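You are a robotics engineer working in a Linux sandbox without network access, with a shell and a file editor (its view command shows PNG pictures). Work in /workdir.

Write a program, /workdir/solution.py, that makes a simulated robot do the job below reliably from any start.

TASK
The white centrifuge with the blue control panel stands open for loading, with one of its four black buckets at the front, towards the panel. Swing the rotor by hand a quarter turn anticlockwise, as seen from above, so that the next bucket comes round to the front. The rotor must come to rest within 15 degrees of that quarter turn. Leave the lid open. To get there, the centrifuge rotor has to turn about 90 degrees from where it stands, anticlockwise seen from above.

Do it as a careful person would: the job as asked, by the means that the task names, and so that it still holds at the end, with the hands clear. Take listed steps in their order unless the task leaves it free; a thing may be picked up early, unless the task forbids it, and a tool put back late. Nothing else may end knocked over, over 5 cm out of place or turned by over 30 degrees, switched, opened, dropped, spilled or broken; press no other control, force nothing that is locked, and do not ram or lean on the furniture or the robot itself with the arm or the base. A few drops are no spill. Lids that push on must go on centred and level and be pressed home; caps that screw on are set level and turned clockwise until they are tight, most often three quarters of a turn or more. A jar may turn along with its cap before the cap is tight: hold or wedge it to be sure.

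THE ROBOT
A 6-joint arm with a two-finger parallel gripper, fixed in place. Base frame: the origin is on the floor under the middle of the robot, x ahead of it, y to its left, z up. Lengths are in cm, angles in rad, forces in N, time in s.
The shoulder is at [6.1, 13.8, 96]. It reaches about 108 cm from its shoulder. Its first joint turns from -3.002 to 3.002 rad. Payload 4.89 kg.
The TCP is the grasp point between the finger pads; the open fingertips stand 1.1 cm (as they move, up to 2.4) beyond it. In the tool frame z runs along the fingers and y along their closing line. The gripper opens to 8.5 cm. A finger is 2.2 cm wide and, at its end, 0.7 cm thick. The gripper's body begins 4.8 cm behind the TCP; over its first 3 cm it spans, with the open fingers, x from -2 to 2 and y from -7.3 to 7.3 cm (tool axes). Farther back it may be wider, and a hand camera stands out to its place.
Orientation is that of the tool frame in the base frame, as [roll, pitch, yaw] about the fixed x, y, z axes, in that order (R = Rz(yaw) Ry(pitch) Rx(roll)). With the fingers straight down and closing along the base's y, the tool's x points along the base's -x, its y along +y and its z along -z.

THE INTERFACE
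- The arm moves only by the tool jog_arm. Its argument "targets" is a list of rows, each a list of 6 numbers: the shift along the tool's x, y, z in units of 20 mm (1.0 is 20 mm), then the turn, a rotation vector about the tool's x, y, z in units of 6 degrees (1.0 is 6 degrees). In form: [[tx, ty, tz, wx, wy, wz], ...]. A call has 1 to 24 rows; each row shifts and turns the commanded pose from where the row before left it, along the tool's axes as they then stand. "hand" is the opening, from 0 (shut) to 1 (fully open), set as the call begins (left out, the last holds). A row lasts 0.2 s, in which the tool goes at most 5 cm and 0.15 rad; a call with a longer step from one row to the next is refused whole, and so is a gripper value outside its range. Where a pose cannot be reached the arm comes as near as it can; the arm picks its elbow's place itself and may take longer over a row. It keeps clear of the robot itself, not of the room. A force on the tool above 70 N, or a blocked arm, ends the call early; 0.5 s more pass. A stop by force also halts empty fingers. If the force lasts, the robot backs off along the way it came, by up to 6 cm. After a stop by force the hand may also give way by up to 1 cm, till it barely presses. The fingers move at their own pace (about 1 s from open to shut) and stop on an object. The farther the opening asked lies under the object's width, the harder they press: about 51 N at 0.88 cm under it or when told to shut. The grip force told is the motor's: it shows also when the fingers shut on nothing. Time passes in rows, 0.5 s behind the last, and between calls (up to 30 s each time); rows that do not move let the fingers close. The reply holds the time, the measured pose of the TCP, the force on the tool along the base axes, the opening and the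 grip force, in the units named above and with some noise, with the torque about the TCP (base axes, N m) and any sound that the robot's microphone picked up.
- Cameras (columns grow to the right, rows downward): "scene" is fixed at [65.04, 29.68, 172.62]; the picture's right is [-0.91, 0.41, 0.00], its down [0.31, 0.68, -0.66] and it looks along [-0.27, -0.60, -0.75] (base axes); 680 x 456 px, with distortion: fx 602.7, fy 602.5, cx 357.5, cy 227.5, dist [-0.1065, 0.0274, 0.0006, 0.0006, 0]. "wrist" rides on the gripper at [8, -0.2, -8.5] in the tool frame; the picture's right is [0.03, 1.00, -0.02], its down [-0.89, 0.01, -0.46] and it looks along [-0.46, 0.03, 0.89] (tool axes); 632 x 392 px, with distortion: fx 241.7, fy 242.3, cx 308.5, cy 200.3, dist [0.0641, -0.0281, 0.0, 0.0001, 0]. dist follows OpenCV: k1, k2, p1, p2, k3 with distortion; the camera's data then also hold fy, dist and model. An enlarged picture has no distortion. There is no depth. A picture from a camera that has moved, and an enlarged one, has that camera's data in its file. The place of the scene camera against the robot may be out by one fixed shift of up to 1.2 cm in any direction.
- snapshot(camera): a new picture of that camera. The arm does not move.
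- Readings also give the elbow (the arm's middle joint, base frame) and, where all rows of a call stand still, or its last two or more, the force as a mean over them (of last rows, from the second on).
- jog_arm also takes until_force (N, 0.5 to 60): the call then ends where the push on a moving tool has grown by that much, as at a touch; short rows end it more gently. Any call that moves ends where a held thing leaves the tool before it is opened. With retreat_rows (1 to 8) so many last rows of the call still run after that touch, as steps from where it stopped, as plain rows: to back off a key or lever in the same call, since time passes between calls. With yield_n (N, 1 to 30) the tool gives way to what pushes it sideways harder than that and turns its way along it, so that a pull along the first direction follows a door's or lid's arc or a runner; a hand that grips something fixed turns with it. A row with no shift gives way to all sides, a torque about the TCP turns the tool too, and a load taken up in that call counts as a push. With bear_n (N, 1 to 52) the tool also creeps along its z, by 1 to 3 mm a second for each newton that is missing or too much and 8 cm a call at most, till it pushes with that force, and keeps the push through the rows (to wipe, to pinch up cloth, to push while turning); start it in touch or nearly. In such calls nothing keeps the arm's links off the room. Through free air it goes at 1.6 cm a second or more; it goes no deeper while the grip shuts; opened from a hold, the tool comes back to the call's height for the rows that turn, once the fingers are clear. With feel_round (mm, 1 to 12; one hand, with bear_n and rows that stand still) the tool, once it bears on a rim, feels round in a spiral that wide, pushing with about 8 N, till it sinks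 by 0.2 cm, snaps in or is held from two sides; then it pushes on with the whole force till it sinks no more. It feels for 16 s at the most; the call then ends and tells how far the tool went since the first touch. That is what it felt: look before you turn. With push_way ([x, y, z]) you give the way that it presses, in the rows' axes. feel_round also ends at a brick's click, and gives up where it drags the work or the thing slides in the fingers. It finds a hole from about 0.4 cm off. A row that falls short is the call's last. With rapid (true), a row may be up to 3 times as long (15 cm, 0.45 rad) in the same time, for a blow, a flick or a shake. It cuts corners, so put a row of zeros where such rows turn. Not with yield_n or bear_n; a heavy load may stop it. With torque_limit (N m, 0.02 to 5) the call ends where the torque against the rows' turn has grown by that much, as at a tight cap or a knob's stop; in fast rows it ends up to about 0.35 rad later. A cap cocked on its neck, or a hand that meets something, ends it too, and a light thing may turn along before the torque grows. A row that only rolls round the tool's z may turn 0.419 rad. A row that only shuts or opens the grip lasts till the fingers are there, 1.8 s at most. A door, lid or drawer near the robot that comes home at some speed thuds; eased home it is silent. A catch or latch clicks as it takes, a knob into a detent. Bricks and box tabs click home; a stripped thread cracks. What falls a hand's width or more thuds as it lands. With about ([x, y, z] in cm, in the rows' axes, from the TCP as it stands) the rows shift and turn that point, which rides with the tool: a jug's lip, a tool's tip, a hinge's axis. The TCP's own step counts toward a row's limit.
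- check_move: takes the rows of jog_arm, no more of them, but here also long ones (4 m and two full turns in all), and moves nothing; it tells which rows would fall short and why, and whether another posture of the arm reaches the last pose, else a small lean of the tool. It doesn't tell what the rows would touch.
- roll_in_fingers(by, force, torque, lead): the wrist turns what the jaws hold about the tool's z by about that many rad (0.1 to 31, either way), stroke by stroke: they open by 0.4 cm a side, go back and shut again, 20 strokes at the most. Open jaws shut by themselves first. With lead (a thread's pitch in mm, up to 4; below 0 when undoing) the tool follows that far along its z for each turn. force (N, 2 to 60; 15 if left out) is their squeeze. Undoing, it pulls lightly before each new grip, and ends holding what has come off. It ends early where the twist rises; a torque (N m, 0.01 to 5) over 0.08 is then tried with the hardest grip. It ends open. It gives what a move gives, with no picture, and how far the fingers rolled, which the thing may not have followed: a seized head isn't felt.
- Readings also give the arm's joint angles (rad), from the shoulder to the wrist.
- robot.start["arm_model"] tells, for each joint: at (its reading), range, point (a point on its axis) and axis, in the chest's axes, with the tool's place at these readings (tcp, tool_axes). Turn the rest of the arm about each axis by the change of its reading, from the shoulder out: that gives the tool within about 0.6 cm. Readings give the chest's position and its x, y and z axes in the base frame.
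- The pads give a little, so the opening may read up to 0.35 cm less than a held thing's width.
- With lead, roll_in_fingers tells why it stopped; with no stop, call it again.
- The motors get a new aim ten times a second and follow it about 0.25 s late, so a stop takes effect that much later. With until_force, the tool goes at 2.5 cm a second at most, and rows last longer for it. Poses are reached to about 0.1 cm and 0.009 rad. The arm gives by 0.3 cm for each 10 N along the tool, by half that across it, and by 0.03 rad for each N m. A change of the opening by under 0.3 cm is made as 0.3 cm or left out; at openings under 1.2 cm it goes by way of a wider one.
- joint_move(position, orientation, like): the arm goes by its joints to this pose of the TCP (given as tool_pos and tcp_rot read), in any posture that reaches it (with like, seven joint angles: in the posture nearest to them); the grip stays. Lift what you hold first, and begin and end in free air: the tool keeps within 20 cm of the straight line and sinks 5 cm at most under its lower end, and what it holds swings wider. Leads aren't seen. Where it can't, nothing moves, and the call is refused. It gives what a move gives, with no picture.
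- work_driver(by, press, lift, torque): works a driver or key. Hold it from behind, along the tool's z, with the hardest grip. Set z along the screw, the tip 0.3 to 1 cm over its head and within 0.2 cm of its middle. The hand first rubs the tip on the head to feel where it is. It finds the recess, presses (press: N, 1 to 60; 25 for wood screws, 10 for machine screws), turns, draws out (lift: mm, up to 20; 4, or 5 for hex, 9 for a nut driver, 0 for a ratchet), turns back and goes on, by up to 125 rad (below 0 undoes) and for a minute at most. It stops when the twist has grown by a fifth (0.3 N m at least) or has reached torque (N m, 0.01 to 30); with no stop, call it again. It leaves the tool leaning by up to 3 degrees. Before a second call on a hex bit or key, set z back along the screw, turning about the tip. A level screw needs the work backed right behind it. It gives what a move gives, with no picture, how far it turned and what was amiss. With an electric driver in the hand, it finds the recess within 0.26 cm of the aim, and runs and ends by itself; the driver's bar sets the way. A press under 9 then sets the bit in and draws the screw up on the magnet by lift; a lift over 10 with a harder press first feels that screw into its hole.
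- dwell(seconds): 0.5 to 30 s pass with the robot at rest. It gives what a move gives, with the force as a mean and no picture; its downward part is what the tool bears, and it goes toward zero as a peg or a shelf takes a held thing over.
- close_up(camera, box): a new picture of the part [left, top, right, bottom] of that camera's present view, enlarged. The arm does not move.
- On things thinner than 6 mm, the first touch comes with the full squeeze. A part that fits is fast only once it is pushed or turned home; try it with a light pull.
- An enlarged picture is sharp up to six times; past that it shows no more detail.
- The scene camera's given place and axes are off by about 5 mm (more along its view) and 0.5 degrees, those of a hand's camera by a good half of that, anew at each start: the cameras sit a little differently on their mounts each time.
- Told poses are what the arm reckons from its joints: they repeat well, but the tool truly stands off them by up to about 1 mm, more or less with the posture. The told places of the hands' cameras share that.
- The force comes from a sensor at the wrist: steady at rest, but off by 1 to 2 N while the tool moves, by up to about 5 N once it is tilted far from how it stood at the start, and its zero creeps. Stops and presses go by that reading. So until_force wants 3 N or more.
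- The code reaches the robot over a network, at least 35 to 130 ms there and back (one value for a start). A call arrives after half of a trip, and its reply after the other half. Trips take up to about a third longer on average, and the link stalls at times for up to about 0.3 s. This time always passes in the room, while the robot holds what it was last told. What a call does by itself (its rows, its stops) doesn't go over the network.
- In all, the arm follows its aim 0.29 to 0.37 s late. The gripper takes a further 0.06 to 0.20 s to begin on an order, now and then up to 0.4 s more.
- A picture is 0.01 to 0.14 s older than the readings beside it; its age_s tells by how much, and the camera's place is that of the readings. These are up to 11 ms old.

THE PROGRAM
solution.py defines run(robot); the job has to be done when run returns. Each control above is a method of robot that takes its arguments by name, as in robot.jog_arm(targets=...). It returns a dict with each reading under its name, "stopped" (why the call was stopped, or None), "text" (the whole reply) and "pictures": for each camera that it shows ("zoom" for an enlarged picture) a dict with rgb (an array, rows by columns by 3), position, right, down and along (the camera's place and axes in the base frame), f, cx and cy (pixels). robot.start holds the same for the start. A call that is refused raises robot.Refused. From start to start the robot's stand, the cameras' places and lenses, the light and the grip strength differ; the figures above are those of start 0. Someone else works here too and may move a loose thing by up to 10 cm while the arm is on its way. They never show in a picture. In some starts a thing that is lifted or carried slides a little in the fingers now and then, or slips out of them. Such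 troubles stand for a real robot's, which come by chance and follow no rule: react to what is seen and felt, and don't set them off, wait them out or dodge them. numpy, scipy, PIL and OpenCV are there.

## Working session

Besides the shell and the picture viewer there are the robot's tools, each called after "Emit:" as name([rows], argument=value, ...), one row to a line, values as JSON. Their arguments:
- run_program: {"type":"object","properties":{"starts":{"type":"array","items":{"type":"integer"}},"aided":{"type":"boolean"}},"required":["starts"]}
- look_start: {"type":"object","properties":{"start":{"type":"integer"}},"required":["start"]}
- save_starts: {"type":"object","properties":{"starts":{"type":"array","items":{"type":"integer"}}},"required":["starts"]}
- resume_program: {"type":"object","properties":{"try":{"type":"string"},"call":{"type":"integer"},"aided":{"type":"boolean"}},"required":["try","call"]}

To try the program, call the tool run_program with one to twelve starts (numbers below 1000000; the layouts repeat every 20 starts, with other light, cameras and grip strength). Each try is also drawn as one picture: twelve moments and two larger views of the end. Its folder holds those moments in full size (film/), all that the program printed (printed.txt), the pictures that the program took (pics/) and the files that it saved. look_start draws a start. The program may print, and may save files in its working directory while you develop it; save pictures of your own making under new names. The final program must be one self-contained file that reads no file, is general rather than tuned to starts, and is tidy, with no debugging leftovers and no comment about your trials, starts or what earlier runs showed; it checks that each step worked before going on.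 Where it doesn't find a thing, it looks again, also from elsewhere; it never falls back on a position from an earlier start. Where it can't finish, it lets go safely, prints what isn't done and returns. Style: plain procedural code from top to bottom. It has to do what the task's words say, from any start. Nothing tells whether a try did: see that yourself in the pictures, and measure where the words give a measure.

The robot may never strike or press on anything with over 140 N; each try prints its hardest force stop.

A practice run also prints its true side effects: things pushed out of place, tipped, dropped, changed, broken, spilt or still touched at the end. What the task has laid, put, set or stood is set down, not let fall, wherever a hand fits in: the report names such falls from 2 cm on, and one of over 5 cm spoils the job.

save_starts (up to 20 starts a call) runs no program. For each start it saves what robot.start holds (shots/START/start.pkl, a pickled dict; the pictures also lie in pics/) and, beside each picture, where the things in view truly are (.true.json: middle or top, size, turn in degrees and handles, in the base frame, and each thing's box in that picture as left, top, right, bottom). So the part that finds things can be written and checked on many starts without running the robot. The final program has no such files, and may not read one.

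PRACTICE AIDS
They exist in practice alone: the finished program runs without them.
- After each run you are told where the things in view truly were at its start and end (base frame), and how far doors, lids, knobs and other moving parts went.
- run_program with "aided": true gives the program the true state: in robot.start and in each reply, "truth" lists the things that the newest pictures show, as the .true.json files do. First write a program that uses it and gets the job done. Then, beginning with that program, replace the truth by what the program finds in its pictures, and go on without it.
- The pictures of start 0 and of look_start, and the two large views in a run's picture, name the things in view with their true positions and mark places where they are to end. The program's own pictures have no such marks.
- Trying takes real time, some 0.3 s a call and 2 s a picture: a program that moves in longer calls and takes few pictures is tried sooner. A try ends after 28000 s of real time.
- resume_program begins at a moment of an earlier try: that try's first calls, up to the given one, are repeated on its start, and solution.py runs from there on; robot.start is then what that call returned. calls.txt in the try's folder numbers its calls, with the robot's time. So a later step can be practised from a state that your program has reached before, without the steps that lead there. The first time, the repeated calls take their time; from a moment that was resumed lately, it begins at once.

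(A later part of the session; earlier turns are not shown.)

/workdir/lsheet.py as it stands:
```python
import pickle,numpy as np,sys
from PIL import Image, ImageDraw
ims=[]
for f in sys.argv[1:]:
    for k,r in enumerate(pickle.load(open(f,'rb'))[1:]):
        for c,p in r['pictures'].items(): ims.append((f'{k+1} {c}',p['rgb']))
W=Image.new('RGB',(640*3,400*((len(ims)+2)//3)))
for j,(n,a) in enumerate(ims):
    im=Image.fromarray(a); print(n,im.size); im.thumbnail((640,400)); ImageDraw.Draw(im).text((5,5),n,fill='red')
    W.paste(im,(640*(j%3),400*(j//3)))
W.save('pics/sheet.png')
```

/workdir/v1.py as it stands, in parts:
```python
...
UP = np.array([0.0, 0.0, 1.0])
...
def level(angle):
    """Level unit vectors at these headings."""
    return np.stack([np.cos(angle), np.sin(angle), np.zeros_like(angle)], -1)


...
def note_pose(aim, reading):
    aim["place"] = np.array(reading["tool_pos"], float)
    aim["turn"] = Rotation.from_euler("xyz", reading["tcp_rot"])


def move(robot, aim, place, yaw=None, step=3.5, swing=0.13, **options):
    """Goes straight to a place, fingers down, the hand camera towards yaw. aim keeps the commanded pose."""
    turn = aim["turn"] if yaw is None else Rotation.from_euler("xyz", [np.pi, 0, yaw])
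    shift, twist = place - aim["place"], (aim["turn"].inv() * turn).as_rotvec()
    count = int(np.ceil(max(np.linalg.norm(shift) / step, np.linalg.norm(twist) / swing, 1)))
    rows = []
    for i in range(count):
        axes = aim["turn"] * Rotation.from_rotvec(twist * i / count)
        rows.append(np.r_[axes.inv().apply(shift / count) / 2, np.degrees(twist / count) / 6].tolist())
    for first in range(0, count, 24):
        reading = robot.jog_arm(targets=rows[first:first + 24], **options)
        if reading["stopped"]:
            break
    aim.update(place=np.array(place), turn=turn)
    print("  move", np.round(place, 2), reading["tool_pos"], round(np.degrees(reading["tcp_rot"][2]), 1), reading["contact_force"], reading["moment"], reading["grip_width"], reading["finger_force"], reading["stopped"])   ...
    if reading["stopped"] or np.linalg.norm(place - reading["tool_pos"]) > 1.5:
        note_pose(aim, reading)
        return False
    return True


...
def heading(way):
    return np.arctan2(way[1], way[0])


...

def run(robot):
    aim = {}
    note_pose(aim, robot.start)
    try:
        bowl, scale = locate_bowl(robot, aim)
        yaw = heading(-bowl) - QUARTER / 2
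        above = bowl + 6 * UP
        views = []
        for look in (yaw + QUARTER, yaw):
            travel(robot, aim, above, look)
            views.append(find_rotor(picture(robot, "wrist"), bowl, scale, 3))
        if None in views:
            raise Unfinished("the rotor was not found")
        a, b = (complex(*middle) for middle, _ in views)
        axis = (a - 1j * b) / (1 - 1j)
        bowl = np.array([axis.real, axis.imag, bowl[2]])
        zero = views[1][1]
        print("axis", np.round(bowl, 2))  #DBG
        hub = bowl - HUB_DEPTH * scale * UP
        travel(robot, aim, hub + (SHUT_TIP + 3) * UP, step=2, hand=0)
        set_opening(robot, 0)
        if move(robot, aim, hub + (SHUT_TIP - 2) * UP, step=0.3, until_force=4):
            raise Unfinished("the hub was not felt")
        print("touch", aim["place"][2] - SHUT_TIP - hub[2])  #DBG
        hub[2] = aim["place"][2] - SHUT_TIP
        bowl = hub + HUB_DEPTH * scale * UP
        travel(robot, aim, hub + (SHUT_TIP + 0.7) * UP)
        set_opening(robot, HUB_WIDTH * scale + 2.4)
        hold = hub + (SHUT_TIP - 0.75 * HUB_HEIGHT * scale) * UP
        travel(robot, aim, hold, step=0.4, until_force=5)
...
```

Emit:
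run_program(starts=[23], aided=true)

```text
start 23: the program ran to its end; ended at 2 s after 3 calls; force stops 0; side effects: none; picture: runs/010_start23/film.png
truly, at the start (base frame, cm): centrifuge rotor middle [54.9, -40.8, 105.7], turned to -0.0 degrees (shut 0.0, open 360.0); water bath heat dial middle [5.2, -60.8, 101.0], turned to -0.0 degrees (shut 0.0, open 170.0); centrifuge stop key middle [24.7, -30.9, 107.7], slid to -0.0 (shut 0.0, open 0.3); water bath power switch middle [1.2, -64.2, 100.7], turned to -11.0 degrees (shut -11.0, open 11.0); water bath middle [19.1, -73.1, 103.0], turned -141.0 degrees
truly, at the end (base frame, cm): centrifuge rotor middle [54.9, -40.8, 105.7], turned to -0.0 degrees (shut 0.0, open 360.0); water bath heat dial middle [5.2, -60.8, 101.0], turned to -0.0 degrees (shut 0.0, open 170.0); centrifuge stop key middle [24.7, -30.9, 107.7], slid to -0.0 (shut 0.0, open 0.3); water bath power switch middle [1.2, -64.2, 100.7], turned to -11.0 degrees (shut -11.0, open 11.0); centrifuge start key middle [28.8, -27.6, 107.7], slid to -0.0 (shut 0.0, open 0.3); water bath middle [19.1, -73.1, 103.0], turned -141.0 degrees
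truly, parts that move: centrifuge rotor turns from 0 (shut) to 360 (open) degrees: -0 at the start, -0 to -0 on the way, -0 at the end; water bath heat dial turns from 0 (shut) to 170 (open) degrees: -0 at the start, -0 to -0 on the way, -0 at the end; centrifuge stop key slides from 0 (shut) to 3 (open) mm: -0 at the start, -0 to -0 on the way, -0 at the end; water bath power switch turns from -11 (shut) to 11 (open) degrees: -11 at the start, -11 to -11 on the way, -11 at the end; centrifuge start key slides from 0 (shut) to 3 (open) mm: -0 at the start, -0 to -0 on the way, -0 at the end
would fall short: row 3, 4, 5 (row 3: the arm would meet the robot's body; short by 1.4 cm and 0.0 rad; no clear posture reaches the last pose from here; it does with the tool turned by [0.0, 0.262, 0.0] rad about the base axes)
{'stopped': None, 'text': 'every row is in reach', 'every row is in reach': '', 'truth': [{'name': 'centrifuge rotor', 'centre': [54.9, -40.8, 105.7], 'moves': 'turns', 'axis': [0.0, 0.0, 1.0], 'pivot': [54.9, -40.8, 105.4], 'now': -0.0, 'shut_open': [0.0, 360.0]}, {'name': 'water bath heat dial', 'centre': [5.2, -60.8, 101.0], 'handles': [[5.0, -60.6, 101.5]], 'moves': 'turns', 'axis': [0.31, -0.39, -0.87], 'pivot': [5.4, -61.2, 100.2], 'now': -0.0, 'shut_open': [0.0, 170.0]}, {'name': 'centrifuge stop key', 'centre': [24.7, -30.9, 107.7], 'handles': [[24.6, -30.7, 107.8]], 'moves': 'slides', 'axis': [0.5, -0.62, -0.6], 'now': -0.0, 'shut_open': [0.0, 0.3]}, {'name': 'water bath power switch', 'centre': [1.2, -64.2, 100.7], 'handles': [[1.0, -64.0, 101.0]], 'moves': 'turns', 'axis': [0.78, 0.63, 0.0], 'pivot': [1.2, -64.3, 100.6], 'now': -11.0, 'shut_open': [-11.0, 11.0]}, {'name': 'water bath', 'centre': [19.1, -73.1, 103.0], 'size': [22.0, 42.9, 16.2], 'yaw':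 -141.0, 'tilt': 0, 'foot_top_z': [94.9, 111.1]}], 'pictures': {}}
time: 1.5
tool_pos: [9.26, -47.4, 125.28]
tcp_rot: [3.141, 0.0, -3.142]
contact_force: [0.4, -0.5, -0.1]
moment: [0.05, 0.04, -0.02]
grip_width: 8.52
finger_force: 0.0
joint angles: [-1.787, -0.049, 0.0, 1.335, 1.286, 1.571, -1.789]
elbow: [7.09, 1.9, 138.41]
out of reach, approached as far as the arm can: row 3 (row 3: the arm would meet the robot's body; short by 1.4 cm and 0.0 rad)
joints allow a turn about the tool's z of: [4.712, -1.222]
chest position: [-0.0, 0.01, 95.99]
chest axes: [[1.0, 0.0, 0.0], [0.0, 1.0, 0.0], [0.0, 0.0, 1.0]]
```

View /workdir/runs/009_start23/film.png

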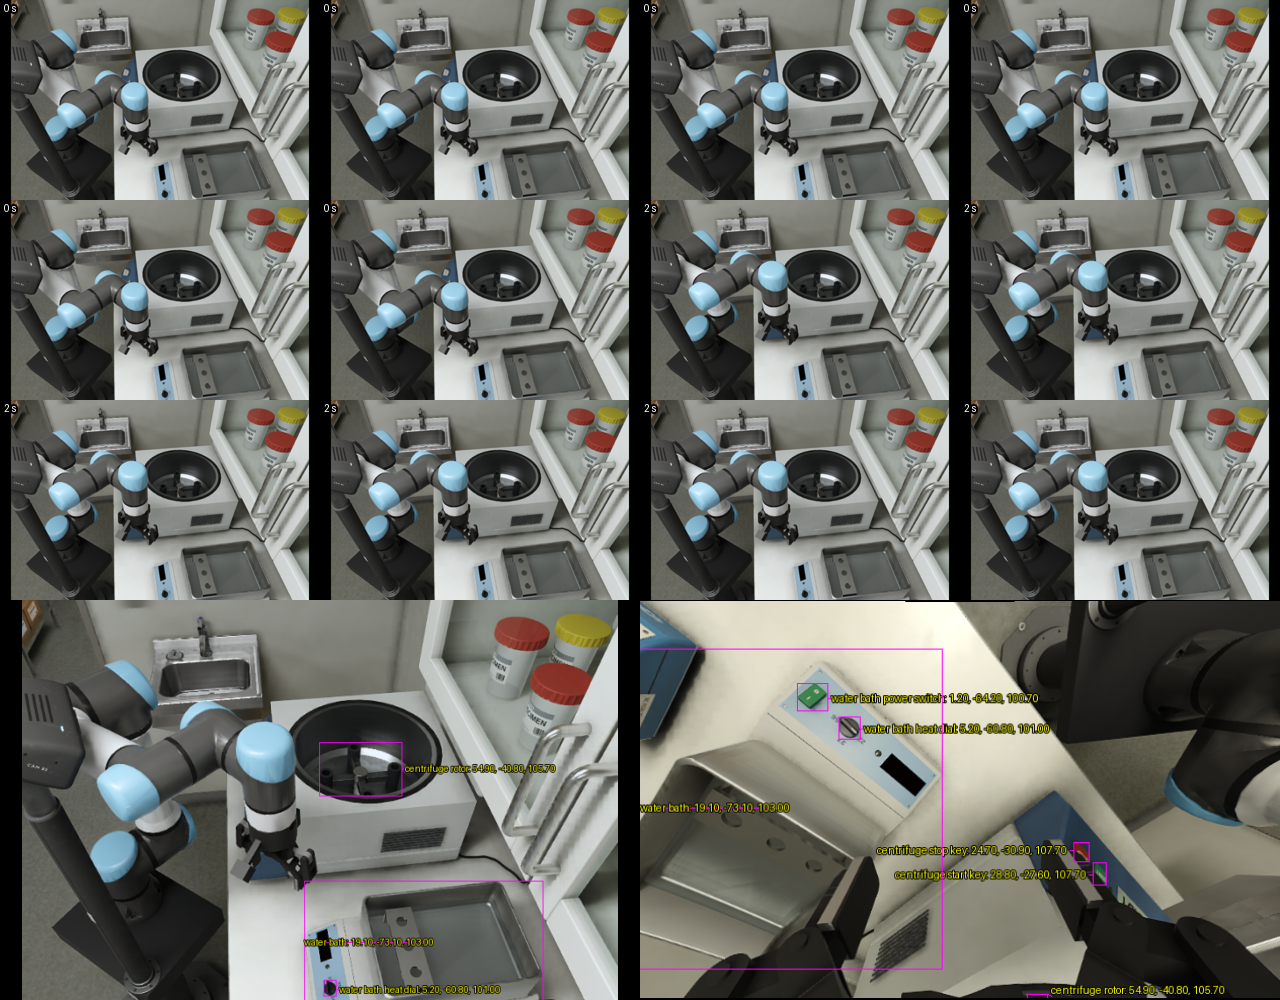

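```bash
cd /workdir; python3 - <<'E'
s=open('v1.py').read()
s=s.replace('def move(robot, aim, place, yaw=None, step','def move(robot, aim, place, yaw=None, lean=0.0, step').replace('[np.pi, 0, yaw]','[np.pi, lean, yaw]')
s=s[:s.index('def run')]
open('base2.txt','w').write(s)
s+='''
def run(robot):
    import pickle
    aim = {}
    note_pose(aim, robot.start)
    T = {t["name"]: t for t in robot.start["truth"]}
    L = T["centrifuge lid"]
    tab, hinge = np.array(L["handles"][0]), np.array(L["pivot"])
    yaw = heading(tab - hinge); front = level(yaw)
    log = [robot.start]
    def snap(c="wrist"):
        log.append(robot.snapshot(camera=c))
        print([t["now"] for t in log[-1]["truth"] if t["name"]=="centrifuge lid"])
    move(robot, aim, tab + 4*front + 10*UP, yaw); snap(); snap("scene")
    lean = np.radians(45)
    move(robot, aim, tab + 5*front + 5*UP, yaw, lean, hand=0); snap()
    move(robot, aim, tab + 4*front + 0*UP, yaw, lean, step=0.5, until_force=5); snap()
    move(robot, aim, tab - 1*front + 0*UP, yaw, lean, step=0.3, until_force=5); snap()
    move(robot, aim, aim["place"] + 0.4*front)
    move(robot, aim, aim["place"] + 4*UP, step=0.3, until_force=20); snap(); snap("scene")
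    pickle.dump(log, open("log.pkl","wb"))
'''
open('solution.py','w').write(s)
E
```

```text
(no output)
```

Emit:
run_program(starts=[17], aided=true)

```text
start 17: the program ran to its end; ended at 15 s after 13 calls; force stops 0; side effects: none; picture: runs/011_start17/film.png
truly, at the start (base frame, cm): centrifuge stop key middle [20.9, -29.3, 92.9], slid to -0.0 (shut 0.0, open 0.2); water bath heat dial middle [16.2, -59.5, 87.0], turned to 0.0 degrees (shut 0.0, open 170.0); centrifuge start key middle [24.2, -26.0, 92.9], slid to -0.0 (shut 0.0, open 0.2); tube cap middle [-3.0, -64.0, 92.0], turned -134.0 degrees; water bath power switch middle [13.1, -63.0, 86.7], turned to -11.0 degrees (shut -11.0, open 11.0); tube cap middle [-2.9, -68.7, 92.0], turned -134.0 degrees; sample tube middle [-3.0, -64.0, 87.2], turned -134.0 degrees; tube cap middle [-7.7, -68.8, 92.0], turned -134.0 degrees; sample tube middle [-2.9, -68.7, 87.2], turned -134.0 degrees; sample tube middle [-7.7, -68.8, 87.2], turned -134.0 degrees; tube cap middle [-7.6, -73.6, 92.0], turned -134.0 degrees; orange tube rack middle [-5.3, -68.8, 84.5], turned -134.0 degrees; centrifuge lid middle [48.4, -35.0, 103.1], turned to -0.0 degrees (shut 0.0, open 88.0); sample tube middle [-7.6, -73.6, 87.2], turned -134.0 degrees; water bath middle [29.9, -68.7, 88.8], turned -134.0 degrees; vortex mixer power switch middle [5.6, -81.2, 88.2], turned to -11.0 degrees (shut -11.0, open 11.0)
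truly, at the end (base frame, cm): centrifuge start key middle [24.2, -26.0, 92.9], slid to -0.0 (shut 0.0, open 0.2); centrifuge time dial middle [40.6, -8.9, 93.2], turned to 0.0 degrees (shut 0.0, open 120.0); centrifuge stop key middle [20.9, -29.3, 92.9], slid to -0.0 (shut 0.0, open 0.2); centrifuge lid middle [48.4, -35.1, 103.8], turned to 2.2 degrees (shut 0.0, open 88.0); centrifuge middle [45.7, -32.3, 91.6], turned -135.0 degrees
truly, parts that move: centrifuge stop key slides from 0 (shut) to 2 (open) mm: -0 at the start, -0 to -0 on the way, -0 at the end; water bath heat dial turns from 0 (shut) to 170 (open) degrees: 0 at the start, 0 to 0 on the way, 0 at the end; centrifuge start key slides from 0 (shut) to 2 (open) mm: -0 at the start, -0 to -0 on the way, -0 at the end; water bath power switch turns from -11 (shut) to 11 (open) degrees: -11 at the start, -11 to -11 on the way, -11 at the end; centrifuge lid turns from 0 (shut) to 88 (open) degrees: -0 at the start, -0 to 2.2 on the way, 2.2 at the end; vortex mixer power switch turns from -11 (shut) to 11 (open) degrees: -11 at the start, -11 to -11 on the way, -11 at the end; centrifuge time dial turns from 0 (shut) to 120 (open) degrees: 0 at the start, 0 to 0 on the way, 0 at the end
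  move [ 31.26 -17.98 113.5 ] [31.29, -17.91, 113.53] 135.2 [0.4, -0.2, 0.4] [0.03, 0.06, 0.0] 8.51 0.1 None
[-0.0]
[-0.0]
  move [ 30.55 -17.28 108.5 ] [30.58, -17.31, 108.51] 135.3 [-0.2, -0.3, -0.9] [0.01, -0.07, 0.09] 0.0 18.1 None
[-0.0]
  move [ 31.26 -17.98 103.5 ] [31.26, -17.98, 103.39] 135.3 [-1.1, 0.7, -0.8] [-0.09, -0.14, 0.09] 0.0 17.4 None
[-0.0]
  move [ 34.81 -21.5  103.5 ] [32.2, -18.91, 103.26] 135.1 [-2.1, 1.6, 0.8] [0.11, -0.02, 0.13] 0.0 16.7 stopped in row 7: the force on the tool changed by as much as was asked; the commanded pose now lies on the row's line, as far along as the tool got
[-0.0]
  move [ 31.92 -18.63 103.26] [31.96, -18.65, 103.4] 135.5 [-0.3, 0.1, -0.6] [-0.01, -0.05, 0.08] 0.0 17.7 None
  move [ 31.92 -18.63 107.26] [31.91, -18.62, 107.4] 135.5 [-0.4, 0.9, -0.8] [-0.12, -0.07, 0.01] 0.0 18.3 None
[2.2]
[2.2]
```

```bash
cd /workdir; python3 lsheet.py runs/011_start17/log.pkl >/dev/null
```

```text
(no output)
```

View /workdir/pics/sheet.png

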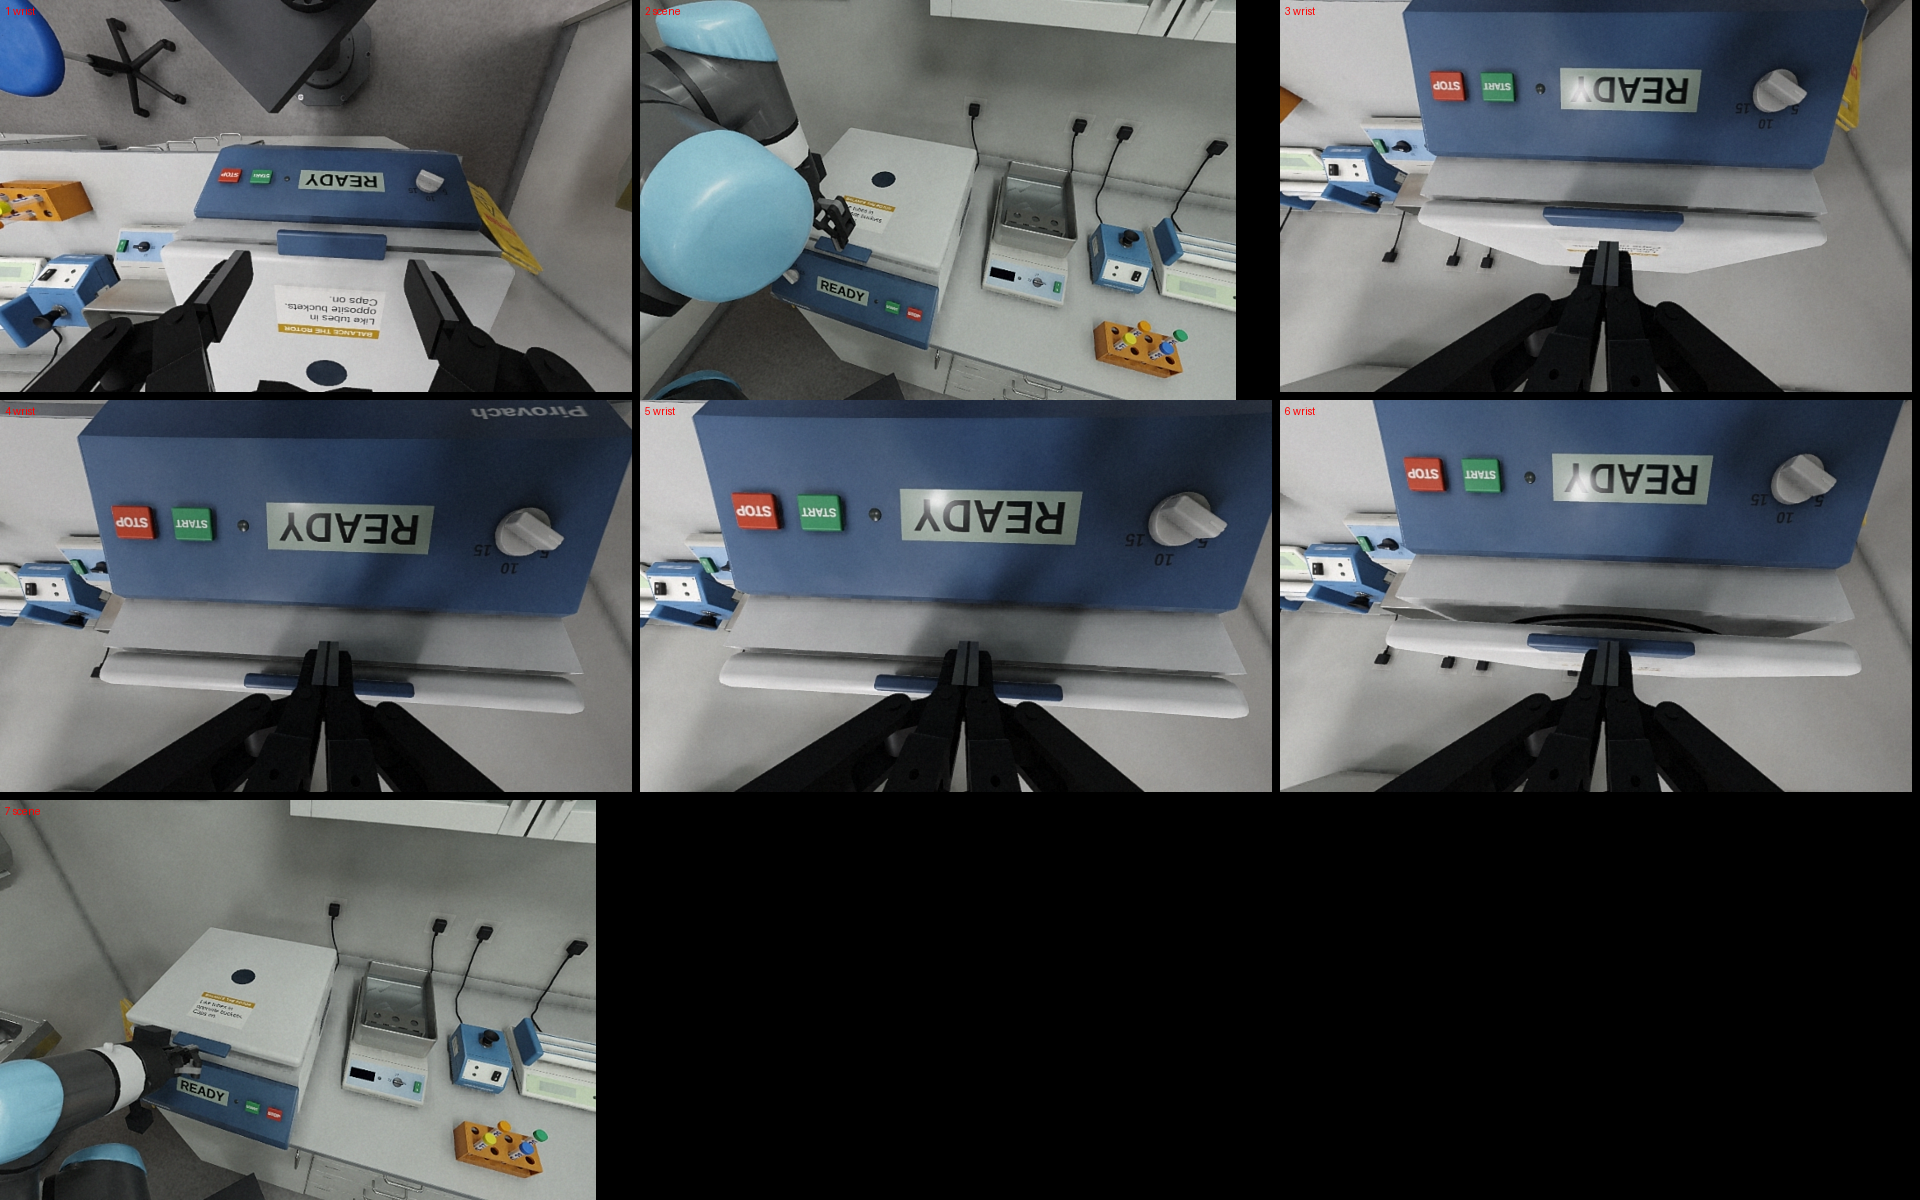

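```bash
cd /workdir; python3 - <<'E'
s=open('base2.txt').read()
s+='''
def run(robot):
    import pickle
    aim = {}
    note_pose(aim, robot.start)
    T = {t["name"]: t for t in robot.start["truth"]}
    L = T["centrifuge lid"]
    tab, hinge = np.array(L["handles"][0]), np.array(L["pivot"])
    yaw = heading(tab - hinge); front = level(yaw)
    log = [robot.start]
    def snap(c="wrist"):
        log.append(robot.snapshot(camera=c))
        print([t["now"] for t in log[-1]["truth"] if t["name"]=="centrifuge lid"])
    print([t for t in T.values() if "door" in t["name"] or "cab" in t["name"]])
    move(robot, aim, tab + 4*front + 10*UP, yaw, until_force=15); snap(); snap("scene")
    lean = np.radians(70)
    back = 2.4*(np.sin(lean)*front + np.cos(lean)*UP)
    def tip(r, a): return hinge + r*(np.cos(np.radians(a))*front + np.sin(np.radians(a))*UP) + back
    if not move(robot, aim, tip(43, 8), yaw, lean, hand=0): return
    move(robot, aim, tip(43, -1.5), step=0.5, until_force=5); snap()
    move(robot, aim, tip(36, -1.5), step=0.3, until_force=5)
    move(robot, aim, aim["place"] + 0.4*front)
    for r,a in [(38.3,8),(35,15),(31,30),(28,50),(26,70),(25,86)]:
        if not move(robot, aim, tip(r,a), step=0.5, until_force=20): break
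        snap("scene")
    move(robot, aim, aim["place"] + 15*front); snap()
    pickle.dump(log, open("log.pkl","wb"))
'''
open('solution.py','w').write(s)
E
python3 - <<'E'
import json
for i in (17,37,77,117):
    for c in ('scene','wrist'):
        for t in json.load(open(f'/workdir/shots/{i}/pics/000_{c}.true.json'))['things']:
            if 'door' in t['name'] or 'cab' in t['name'] or 'cup' in t['name']: print(i,t)
E
```

```text
(no output)
```

Emit:
run_program(starts=[17], aided=true)

```text
start 17: the program ran to its end; ended at 17 s after 4 calls; force stops 0; side effects: none; picture: runs/012_start17/film.png
truly, at the start (base frame, cm): centrifuge stop key middle [20.9, -29.3, 92.9], slid to -0.0 (shut 0.0, open 0.2); water bath heat dial middle [16.2, -59.5, 87.0], turned to 0.0 degrees (shut 0.0, open 170.0); centrifuge start key middle [24.2, -26.0, 92.9], slid to -0.0 (shut 0.0, open 0.2); tube cap middle [-3.0, -64.0, 92.0], turned -134.0 degrees; water bath power switch middle [13.1, -63.0, 86.7], turned to -11.0 degrees (shut -11.0, open 11.0); tube cap middle [-2.9, -68.7, 92.0], turned -134.0 degrees; sample tube middle [-3.0, -64.0, 87.2], turned -134.0 degrees; tube cap middle [-7.7, -68.8, 92.0], turned -134.0 degrees; sample tube middle [-2.9, -68.7, 87.2], turned -134.0 degrees; sample tube middle [-7.7, -68.8, 87.2], turned -134.0 degrees; tube cap middle [-7.6, -73.6, 92.0], turned -134.0 degrees; orange tube rack middle [-5.3, -68.8, 84.5], turned -134.0 degrees; centrifuge lid middle [48.4, -35.0, 103.1], turned to -0.0 degrees (shut 0.0, open 88.0); sample tube middle [-7.6, -73.6, 87.2], turned -134.0 degrees; water bath middle [29.9, -68.7, 88.8], turned -134.0 degrees; vortex mixer power switch middle [5.6, -81.2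, 88.2], turned to -11.0 degrees (shut -11.0, open 11.0)
truly, at the end (base frame, cm): centrifuge start key middle [24.2, -26.0, 92.9], slid to -0.0 (shut 0.0, open 0.2); centrifuge time dial middle [40.6, -8.9, 93.2], turned to 0.0 degrees (shut 0.0, open 120.0); centrifuge stop key middle [20.9, -29.3, 92.9], slid to -0.0 (shut 0.0, open 0.2); centrifuge lid middle [48.4, -35.0, 103.1], turned to -0.0 degrees (shut 0.0, open 88.0); centrifuge middle [45.7, -32.3, 91.6], turned -135.0 degrees
truly, parts that move: centrifuge stop key slides from 0 (shut) to 2 (open) mm: -0 at the start, -0 to -0 on the way, -0 at the end; water bath heat dial turns from 0 (shut) to 170 (open) degrees: 0 at the start, 0 to 0 on the way, 0 at the end; centrifuge start key slides from 0 (shut) to 2 (open) mm: -0 at the start, -0 to -0 on the way, -0 at the end; water bath power switch turns from -11 (shut) to 11 (open) degrees: -11 at the start, -11 to -11 on the way, -11 at the end; centrifuge lid turns from 0 (shut) to 88 (open) degrees: -0 at the start, -0 to -0 on the way, -0 at the end; vortex mixer power switch turns from -11 (shut) to 11 (open) degrees: -11 at the start, -11 to -11 on the way, -11 at the end; centrifuge time dial turns from 0 (shut) to 120 (open) degrees: 0 at the start, 0 to 0 on the way, 0 at the end
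[]
  move [ 31.26 -17.98 113.5 ] [31.24, -18.01, 113.46] 135.5 [0.5, 0.6, -0.1] [-0.08, 0.05, -0.01] 8.51 0.1 None
[-0.0]
[-0.0]
  move [ 30.08 -16.81 108.61] [30.7, -17.29, 110.31] 135.5 [-0.4, 0.1, -0.7] [-0.01, -0.07, 0.09] 0.0 18.0 None
```

```bash
cd /workdir; sed -i 's/lean = np.radians(70)/lean = np.radians(50)/; s/for r,a in \[(38.3,8),(35,15),(31,30),(28,50),(26,70),(25,86)\]:/for r,a,l in [(38.3,2.5,50),(36,3,60),(35,15,70),(31,30,70),(28,50,70),(26,70,60),(25,86,50)]:\n        lean=np.radians(l); back = 2.4*(np.sin(lean)*front + np.cos(lean)*UP)/; s/tip(r,a), step=0.5/tip(r,a), yaw, lean, step=0.5/' solution.py; tail -12 solution.py
```

```text
    back = 2.4*(np.sin(lean)*front + np.cos(lean)*UP)
    def tip(r, a): return hinge + r*(np.cos(np.radians(a))*front + np.sin(np.radians(a))*UP) + back
    if not move(robot, aim, tip(43, 8), yaw, lean, hand=0): return
    move(robot, aim, tip(43, -1.5), step=0.5, until_force=5); snap()
    move(robot, aim, tip(36, -1.5), step=0.3, until_force=5)
    move(robot, aim, aim["place"] + 0.4*front)
    for r,a,l in [(38.3,2.5,50),(36,3,60),(35,15,70),(31,30,70),(28,50,70),(26,70,60),(25,86,50)]:
        lean=np.radians(l); back = 2.4*(np.sin(lean)*front + np.cos(lean)*UP)
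        if not move(robot, aim, tip(r,a), yaw, lean, step=0.5, until_force=20): break
        snap("scene")
    move(robot, aim, aim["place"] + 15*front); snap()
    pickle.dump(log, open("log.pkl","wb"))
```

Emit:
run_program(starts=[17], aided=true)

```text
start 17: the program ran to its end; ended at 26 s after 11 calls; force stops 0; side effects: none; picture: runs/013_start17/film.png
truly, at the start (base frame, cm): centrifuge stop key middle [20.9, -29.3, 92.9], slid to -0.0 (shut 0.0, open 0.2); water bath heat dial middle [16.2, -59.5, 87.0], turned to 0.0 degrees (shut 0.0, open 170.0); centrifuge start key middle [24.2, -26.0, 92.9], slid to -0.0 (shut 0.0, open 0.2); tube cap middle [-3.0, -64.0, 92.0], turned -134.0 degrees; water bath power switch middle [13.1, -63.0, 86.7], turned to -11.0 degrees (shut -11.0, open 11.0); tube cap middle [-2.9, -68.7, 92.0], turned -134.0 degrees; sample tube middle [-3.0, -64.0, 87.2], turned -134.0 degrees; tube cap middle [-7.7, -68.8, 92.0], turned -134.0 degrees; sample tube middle [-2.9, -68.7, 87.2], turned -134.0 degrees; sample tube middle [-7.7, -68.8, 87.2], turned -134.0 degrees; tube cap middle [-7.6, -73.6, 92.0], turned -134.0 degrees; orange tube rack middle [-5.3, -68.8, 84.5], turned -134.0 degrees; centrifuge lid middle [48.4, -35.0, 103.1], turned to -0.0 degrees (shut 0.0, open 88.0); sample tube middle [-7.6, -73.6, 87.2], turned -134.0 degrees; water bath middle [29.9, -68.7, 88.8], turned -134.0 degrees; vortex mixer power switch middle [5.6, -81.2, 88.2], turned to -11.0 degrees (shut -11.0, open 11.0)
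truly, at the end (base frame, cm): centrifuge start key middle [24.2, -26.0, 92.9], slid to -0.0 (shut 0.0, open 0.2); centrifuge time dial middle [40.6, -8.9, 93.2], turned to 0.0 degrees (shut 0.0, open 120.0); centrifuge stop key middle [20.9, -29.3, 92.9], slid to -0.0 (shut 0.0, open 0.2); centrifuge lid middle [48.4, -35.0, 103.1], turned to -0.0 degrees (shut 0.0, open 88.0); centrifuge middle [45.7, -32.3, 91.6], turned -135.0 degrees
truly, parts that move: centrifuge stop key slides from 0 (shut) to 2 (open) mm: -0 at the start, -0 to -0 on the way, -0 at the end; water bath heat dial turns from 0 (shut) to 170 (open) degrees: 0 at the start, 0 to 0 on the way, 0 at the end; centrifuge start key slides from 0 (shut) to 2 (open) mm: -0 at the start, -0 to -0 on the way, -0 at the end; water bath power switch turns from -11 (shut) to 11 (open) degrees: -11 at the start, -11 to -11 on the way, -11 at the end; centrifuge lid turns from 0 (shut) to 88 (open) degrees: -0 at the start, -0 to -0 on the way, -0 at the end; vortex mixer power switch turns from -11 (shut) to 11 (open) degrees: -11 at the start, -11 to -11 on the way, -11 at the end; centrifuge time dial turns from 0 (shut) to 120 (open) degrees: 0 at the start, 0 to 0 on the way, 0 at the end
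[]
  move [ 31.26 -17.98 113.5 ] [31.24, -18.01, 113.46] 135.5 [0.5, 0.6, -0.1] [-0.08, 0.05, -0.01] 8.51 0.1 None
[-0.0]
[-0.0]
  move [ 30.38 -17.1  109.33] [30.53, -17.22, 109.72] 135.4 [-0.9, 0.5, -0.6] [-0.05, -0.12, 0.09] 0.0 18.0 None
  move [ 30.09 -16.82 102.22] [30.47, -17.14, 108.34] 135.3 [-0.4, 0.3, -0.5] [-0.03, -0.06, 0.08] 0.0 17.5 None
[-0.0]
  move [ 35.06 -21.75 102.4 ] [32.36, -19.02, 105.7] 135.4 [-1.1, 0.5, 0.1] [0.0, -0.1, 0.14] 0.0 17.3 stopped in row 15: the force on the tool changed by as much as was asked; the commanded pose now lies on the row's line, as far along as the tool got
  move [ 32.08 -18.74 105.7 ] [32.15, -18.79, 105.7] 135.4 [-0.5, 0.4, 0.4] [0.03, -0.01, 0.06] 0.0 17.1 None
  move [ 33.44 -20.15 105.01] [32.39, -18.97, 105.7] 135.4 [-2.2, -0.3, 2.1] [0.01, -0.07, 0.09] 0.0 18.2 stopped in row 4: the force on the tool changed by as much as was asked; the commanded pose now lies on the row's line, as far along as the tool got
  move [ 21.75  -8.4  105.7 ] [30.84, -17.45, 105.57] 135.3 [-0.6, -0.3, 0.3] [0.1, -0.02, 0.15] 0.0 18.3 None
[-0.0]
```

```bash
cd /workdir; python3 - <<'E'
s=open('solution.py').read()
s=s[:s.index('    lean = np.radians(50)')]
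s+='''
    lean = np.radians(45)
    def ax(l): return np.sin(l)*front + np.cos(l)*UP
    def tip(r, a): return hinge + r*(np.cos(np.radians(a))*front + np.sin(np.radians(a))*UP) + 2.4*ax(lean)
    move(robot, aim, tab + 4.2*front + 1*UP, yaw, lean, hand=0)
    move(robot, aim, aim["place"] - 6*ax(lean), step=0.3, until_force=5); snap()
    move(robot, aim, aim["place"] + 0.4*ax(lean))
    move(robot, aim, aim["place"] + 7*UP - 0.8*front, step=0.5, until_force=20); snap()
    for r,a,l in [(35,8,55),(33,20,65),(31,35,70),(28,50,70),(26,70,60),(25,86,50)]:
        lean=np.radians(l)
        if not move(robot, aim, tip(r,a), yaw, lean, step=0.5, until_force=20): break
        snap("scene")
    move(robot, aim, aim["place"] + 15*front); snap()
    pickle.dump(log, open("log.pkl","wb"))
'''
open('solution.py','w').write(s)
E
```

```text
(no output)
```

Emit:
run_program(starts=[17], aided=true)

```text
start 17: the program ran to its end; ended at 30 s after 12 calls; force stops 0; side effects: none; picture: runs/014_start17/film.png
truly, at the start (base frame, cm): centrifuge stop key middle [20.9, -29.3, 92.9], slid to -0.0 (shut 0.0, open 0.2); water bath heat dial middle [16.2, -59.5, 87.0], turned to 0.0 degrees (shut 0.0, open 170.0); centrifuge start key middle [24.2, -26.0, 92.9], slid to -0.0 (shut 0.0, open 0.2); tube cap middle [-3.0, -64.0, 92.0], turned -134.0 degrees; water bath power switch middle [13.1, -63.0, 86.7], turned to -11.0 degrees (shut -11.0, open 11.0); tube cap middle [-2.9, -68.7, 92.0], turned -134.0 degrees; sample tube middle [-3.0, -64.0, 87.2], turned -134.0 degrees; tube cap middle [-7.7, -68.8, 92.0], turned -134.0 degrees; sample tube middle [-2.9, -68.7, 87.2], turned -134.0 degrees; sample tube middle [-7.7, -68.8, 87.2], turned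 -134.0 degrees; tube cap middle [-7.6, -73.6, 92.0], turned -134.0 degrees; orange tube rack middle [-5.3, -68.8, 84.5], turned -134.0 degrees; centrifuge lid middle [48.4, -35.0, 103.1], turned to -0.0 degrees (shut 0.0, open 88.0); sample tube middle [-7.6, -73.6, 87.2], turned -134.0 degrees; water bath middle [29.9, -68.7, 88.8], turned -134.0 degrees; vortex mixer power switch middle [5.6, -81.2, 88.2], turned to -11.0 degrees (shut -11.0, open 11.0)
truly, at the end (base frame, cm): centrifuge start key middle [24.2, -26.0, 92.9], slid to -0.0 (shut 0.0, open 0.2); centrifuge time dial middle [40.6, -8.9, 93.2], turned to 0.0 degrees (shut 0.0, open 120.0); centrifuge stop key middle [20.9, -29.3, 92.9], slid to -0.0 (shut 0.0, open 0.2); centrifuge lid middle [48.4, -35.1, 103.8], turned to 2.2 degrees (shut 0.0, open 88.0); centrifuge middle [45.7, -32.3, 91.6], turned -135.0 degrees
truly, parts that move: centrifuge stop key slides from 0 (shut) to 2 (open) mm: -0 at the start, -0 to -0 on the way, -0 at the end; water bath heat dial turns from 0 (shut) to 170 (open) degrees: 0 at the start, 0 to 0 on the way, 0 at the end; centrifuge start key slides from 0 (shut) to 2 (open) mm: -0 at the start, -0 to -0 on the way, -0 at the end; water bath power switch turns from -11 (shut) to 11 (open) degrees: -11 at the start, -11 to -11 on the way, -11 at the end; centrifuge lid turns from 0 (shut) to 88 (open) degrees: -0 at the start, -0 to 9.9 on the way, 2.2 at the end; vortex mixer power switch turns from -11 (shut) to 11 (open) degrees: -11 at the start, -11 to -11 on the way, -11 at the end; centrifuge time dial turns from 0 (shut) to 120 (open) degrees: 0 at the start, 0 to 0 on the way, 0 at the end; centrifuge rotor turns from 0 (shut) to 360 (open) degrees: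 3.8 at the start, 3.8 to 3.8 on the way, 3.8 at the end
[]
  move [ 31.26 -17.98 113.5 ] [31.24, -18.01, 113.46] 135.5 [0.5, 0.6, -0.1] [-0.08, 0.05, -0.01] 8.51 0.1 None
[-0.0]
[-0.0]
  move [ 31.12 -17.84 104.5 ] [31.16, -17.89, 104.48] 135.2 [-0.9, 0.1, -0.3] [0.04, -0.08, 0.13] 0.0 18.2 None
  move [ 34.13 -20.83 100.26] [33.6, -20.28, 100.96] 135.2 [-1.0, -0.3, 0.1] [0.12, -0.06, 0.18] 0.0 17.7 stopped in row 19: the force on the tool changed by as much as was asked; the commanded pose now lies on the row's line, as far along as the tool got
[-0.0]
  move [ 33.4  -20.08 101.24] [33.42, -20.1, 101.29] 135.2 [0.1, -0.6, -1.0] [0.03, -0.02, 0.09] 0.0 17.5 None
  move [ 33.97 -20.64 108.24] [33.93, -20.58, 107.92] 135.1 [-3.7, 3.9, -10.1] [-0.05, -0.12, 0.08] 0.0 16.9 None
[9.2]
  move [ 35.91 -22.6  108.05] [34.37, -20.95, 108.09] 135.1 [-4.5, 1.4, -2.3] [-0.02, -0.13, 0.15] 0.0 16.7 stopped in row 4: the force on the tool changed by as much as was asked; the commanded pose now lies on the row's line, as far along as the tool got
  move [ 23.73 -10.38 108.09] [31.5, -18.22, 108.21] 135.3 [-1.3, 0.2, -0.6] [-0.01, -0.13, 0.17] 0.0 18.5 None
[2.2]
```

```bash
cd /workdir; python3 - <<'E'
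s=open('solution.py').read()
s=s[:s.index('    move(robot, aim, aim["place"] + 7*UP')]
s+='''
    arm = aim["place"] - hinge
    side = np.cross(front, UP)
    for a in [5,10,20,30,40,50,60,70,78,84,87]:
        R = Rotation.from_rotvec(side*np.radians(a))
        deeper = 1.5*min(1,max(0,(a-5)/15))
        if not move(robot, aim, hinge + R.apply(arm - deeper*ax(lean)), yaw, lean+np.radians(a), step=1, until_force=25): break
        snap("scene")
    move(robot, aim, aim["place"] + 5*front, step=0.5); snap("scene")
    move(robot, aim, aim["place"] + 10*front); snap("scene")
    robot.dwell(seconds=5); snap("scene")
    pickle.dump(log, open("log.pkl","wb"))
'''
open('solution.py','w').write(s)
E
```

```text
(no output)
```

Emit:
run_program(starts=[17], aided=true)

```text
start 17: the program ran to its end; ended at 60 s after 30 calls; force stops 0; side effects: centrifuge lid was changed; picture: runs/015_start17/film.png
truly, at the start (base frame, cm): centrifuge stop key middle [20.9, -29.3, 92.9], slid to -0.0 (shut 0.0, open 0.2); water bath heat dial middle [16.2, -59.5, 87.0], turned to 0.0 degrees (shut 0.0, open 170.0); centrifuge start key middle [24.2, -26.0, 92.9], slid to -0.0 (shut 0.0, open 0.2); tube cap middle [-3.0, -64.0, 92.0], turned -134.0 degrees; water bath power switch middle [13.1, -63.0, 86.7], turned to -11.0 degrees (shut -11.0, open 11.0); tube cap middle [-2.9, -68.7, 92.0], turned -134.0 degrees; sample tube middle [-3.0, -64.0, 87.2], turned -134.0 degrees; tube cap middle [-7.7, -68.8, 92.0], turned -134.0 degrees; sample tube middle [-2.9, -68.7, 87.2], turned -134.0 degrees; sample tube middle [-7.7, -68.8, 87.2], turned -134.0 degrees; tube cap middle [-7.6, -73.6, 92.0], turned -134.0 degrees; orange tube rack middle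 [-5.3, -68.8, 84.5], turned -134.0 degrees; centrifuge lid middle [48.4, -35.0, 103.1], turned to -0.0 degrees (shut 0.0, open 88.0); sample tube middle [-7.6, -73.6, 87.2], turned -134.0 degrees; water bath middle [29.9, -68.7, 88.8], turned -134.0 degrees; vortex mixer power switch middle [5.6, -81.2, 88.2], turned to -11.0 degrees (shut -11.0, open 11.0)
truly, at the end (base frame, cm): centrifuge rotor middle [48.5, -35.1, 91.2], turned to 3.8 degrees (shut 0.0, open 360.0); centrifuge lid middle [58.5, -45.1, 120.2], turned to 71.6 degrees (shut 0.0, open 88.0); specimen cup middle [50.6, -60.4, 141.1], turned -136.0 degrees; specimen cup lid middle [50.6, -60.4, 145.0], turned -136.0 degrees; specimen cup middle [43.1, -68.0, 141.1], turned -128.0 degrees; specimen cup lid middle [43.1, -68.0, 145.0], turned -128.0 degrees; cup wall cupboard left door middle [37.9, -62.0, 164.1], turned to 0.0 degrees (shut 0.0, open 95.0)
truly, parts that move: centrifuge stop key slides from 0 (shut) to 2 (open) mm: -0 at the start, -0 to -0 on the way, -0 at the end; water bath heat dial turns from 0 (shut) to 170 (open) degrees: 0 at the start, 0 to 0 on the way, 0 at the end; centrifuge start key slides from 0 (shut) to 2 (open) mm: -0 at the start, -0 to -0 on the way, -0 at the end; water bath power switch turns from -11 (shut) to 11 (open) degrees: -11 at the start, -11 to -11 on the way, -11 at the end; centrifuge lid turns from 0 (shut) to 88 (open) degrees: -0 at the start, -0 to 71.6 on the way, 71.6 at the end; vortex mixer power switch turns from -11 (shut) to 11 (open) degrees: -11 at the start, -11 to -11 on the way, -11 at the end; centrifuge time dial turns from 0 (shut) to 120 (open) degrees: 0 at the start, 0 to 0 on the way, 0 at the end; centrifuge rotor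 turns from 0 (shut) to 360 (open) degrees: 3.8 at the start, 3.8 to 3.8 on the way, 3.8 at the end
[]
  move [ 31.26 -17.98 113.5 ] [31.24, -18.01, 113.46] 135.5 [0.5, 0.6, -0.1] [-0.08, 0.05, -0.01] 8.51 0.1 None
[-0.0]
[-0.0]
  move [ 31.12 -17.84 104.5 ] [31.16, -17.89, 104.48] 135.2 [-0.9, 0.1, -0.3] [0.04, -0.08, 0.13] 0.0 18.2 None
  move [ 34.13 -20.83 100.26] [33.6, -20.28, 100.96] 135.2 [-1.0, -0.3, 0.1] [0.12, -0.06, 0.18] 0.0 17.7 stopped in row 19: the force on the tool changed by as much as was asked; the commanded pose now lies on the row's line, as far along as the tool got
[-0.0]
  move [ 33.4  -20.08 101.24] [33.42, -20.1, 101.29] 135.2 [0.1, -0.6, -1.0] [0.03, -0.02, 0.09] 0.0 17.5 None
  move [ 33.47 -20.15 104.75] [33.44, -20.11, 104.36] 134.9 [-4.5, 0.7, -10.8] [0.07, -0.13, 0.22] 0.0 16.9 None
[3.7]
  move [ 33.97 -20.64 107.82] [33.89, -20.51, 107.58] 134.9 [-8.6, 6.1, -9.2] [-0.01, 0.03, 0.04] 0.0 16.9 None
[8.4]
  move [ 35.43 -22.1  113.66] [35.34, -21.97, 113.42] 135.1 [-6.1, 7.6, -9.3] [0.03, -0.01, 0.09] 0.0 16.8 None
[18.7]
  move [ 37.3  -23.95 119.96] [37.31, -24.02, 119.78] 134.8 [0.3, 0.4, -13.5] [0.12, 0.11, 0.06] 0.0 16.5 None
[30.0]
  move [ 39.91 -26.54 125.7 ] [39.75, -26.32, 125.96] 136.3 [-5.7, 3.7, -2.9] [-0.05, -0.1, 0.04] 0.0 17.9 None
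[39.4]
  move [ 43.19 -29.8  130.73] [42.96, -29.57, 130.74] -41.3 [-6.6, 4.2, -6.9] [0.0, -0.02, 0.11] 0.0 16.8 None
[49.6]
  move [ 47.04 -33.62 134.87] [46.93, -33.56, 134.78] -44.8 [-2.9, 3.1, -9.3] [-0.02, -0.05, -0.02] 0.0 16.3 None
[59.4]
  move [ 51.34 -37.89 138.  ] [51.19, -37.74, 138.01] -44.7 [-3.1, 3.1, -8.6] [-0.07, -0.08, 0.01] 0.0 17.9 None
[69.1]
  move [ 55.02 -41.54 139.73] [52.31, -38.83, 138.45] -44.7 [-3.6, 1.0, -4.0] [-0.02, -0.01, -0.04] 0.0 17.1 stopped in row 4: the force on the tool changed by as much as was asked; the commanded pose now lies on the row's line, as far along as the tool got
  move [ 48.76 -35.31 138.45] [48.78, -35.4, 138.49] -44.4 [0.3, 0.3, -3.0] [-0.08, -0.15, -0.05] 0.0 17.3 None
[71.6]
  move [ 41.67 -28.26 138.45] [41.69, -28.34, 138.34] -44.4 [0.7, -0.7, -3.3] [-0.17, -0.22, 0.02] 0.0 18.0 None
[71.6]
[71.6]
```

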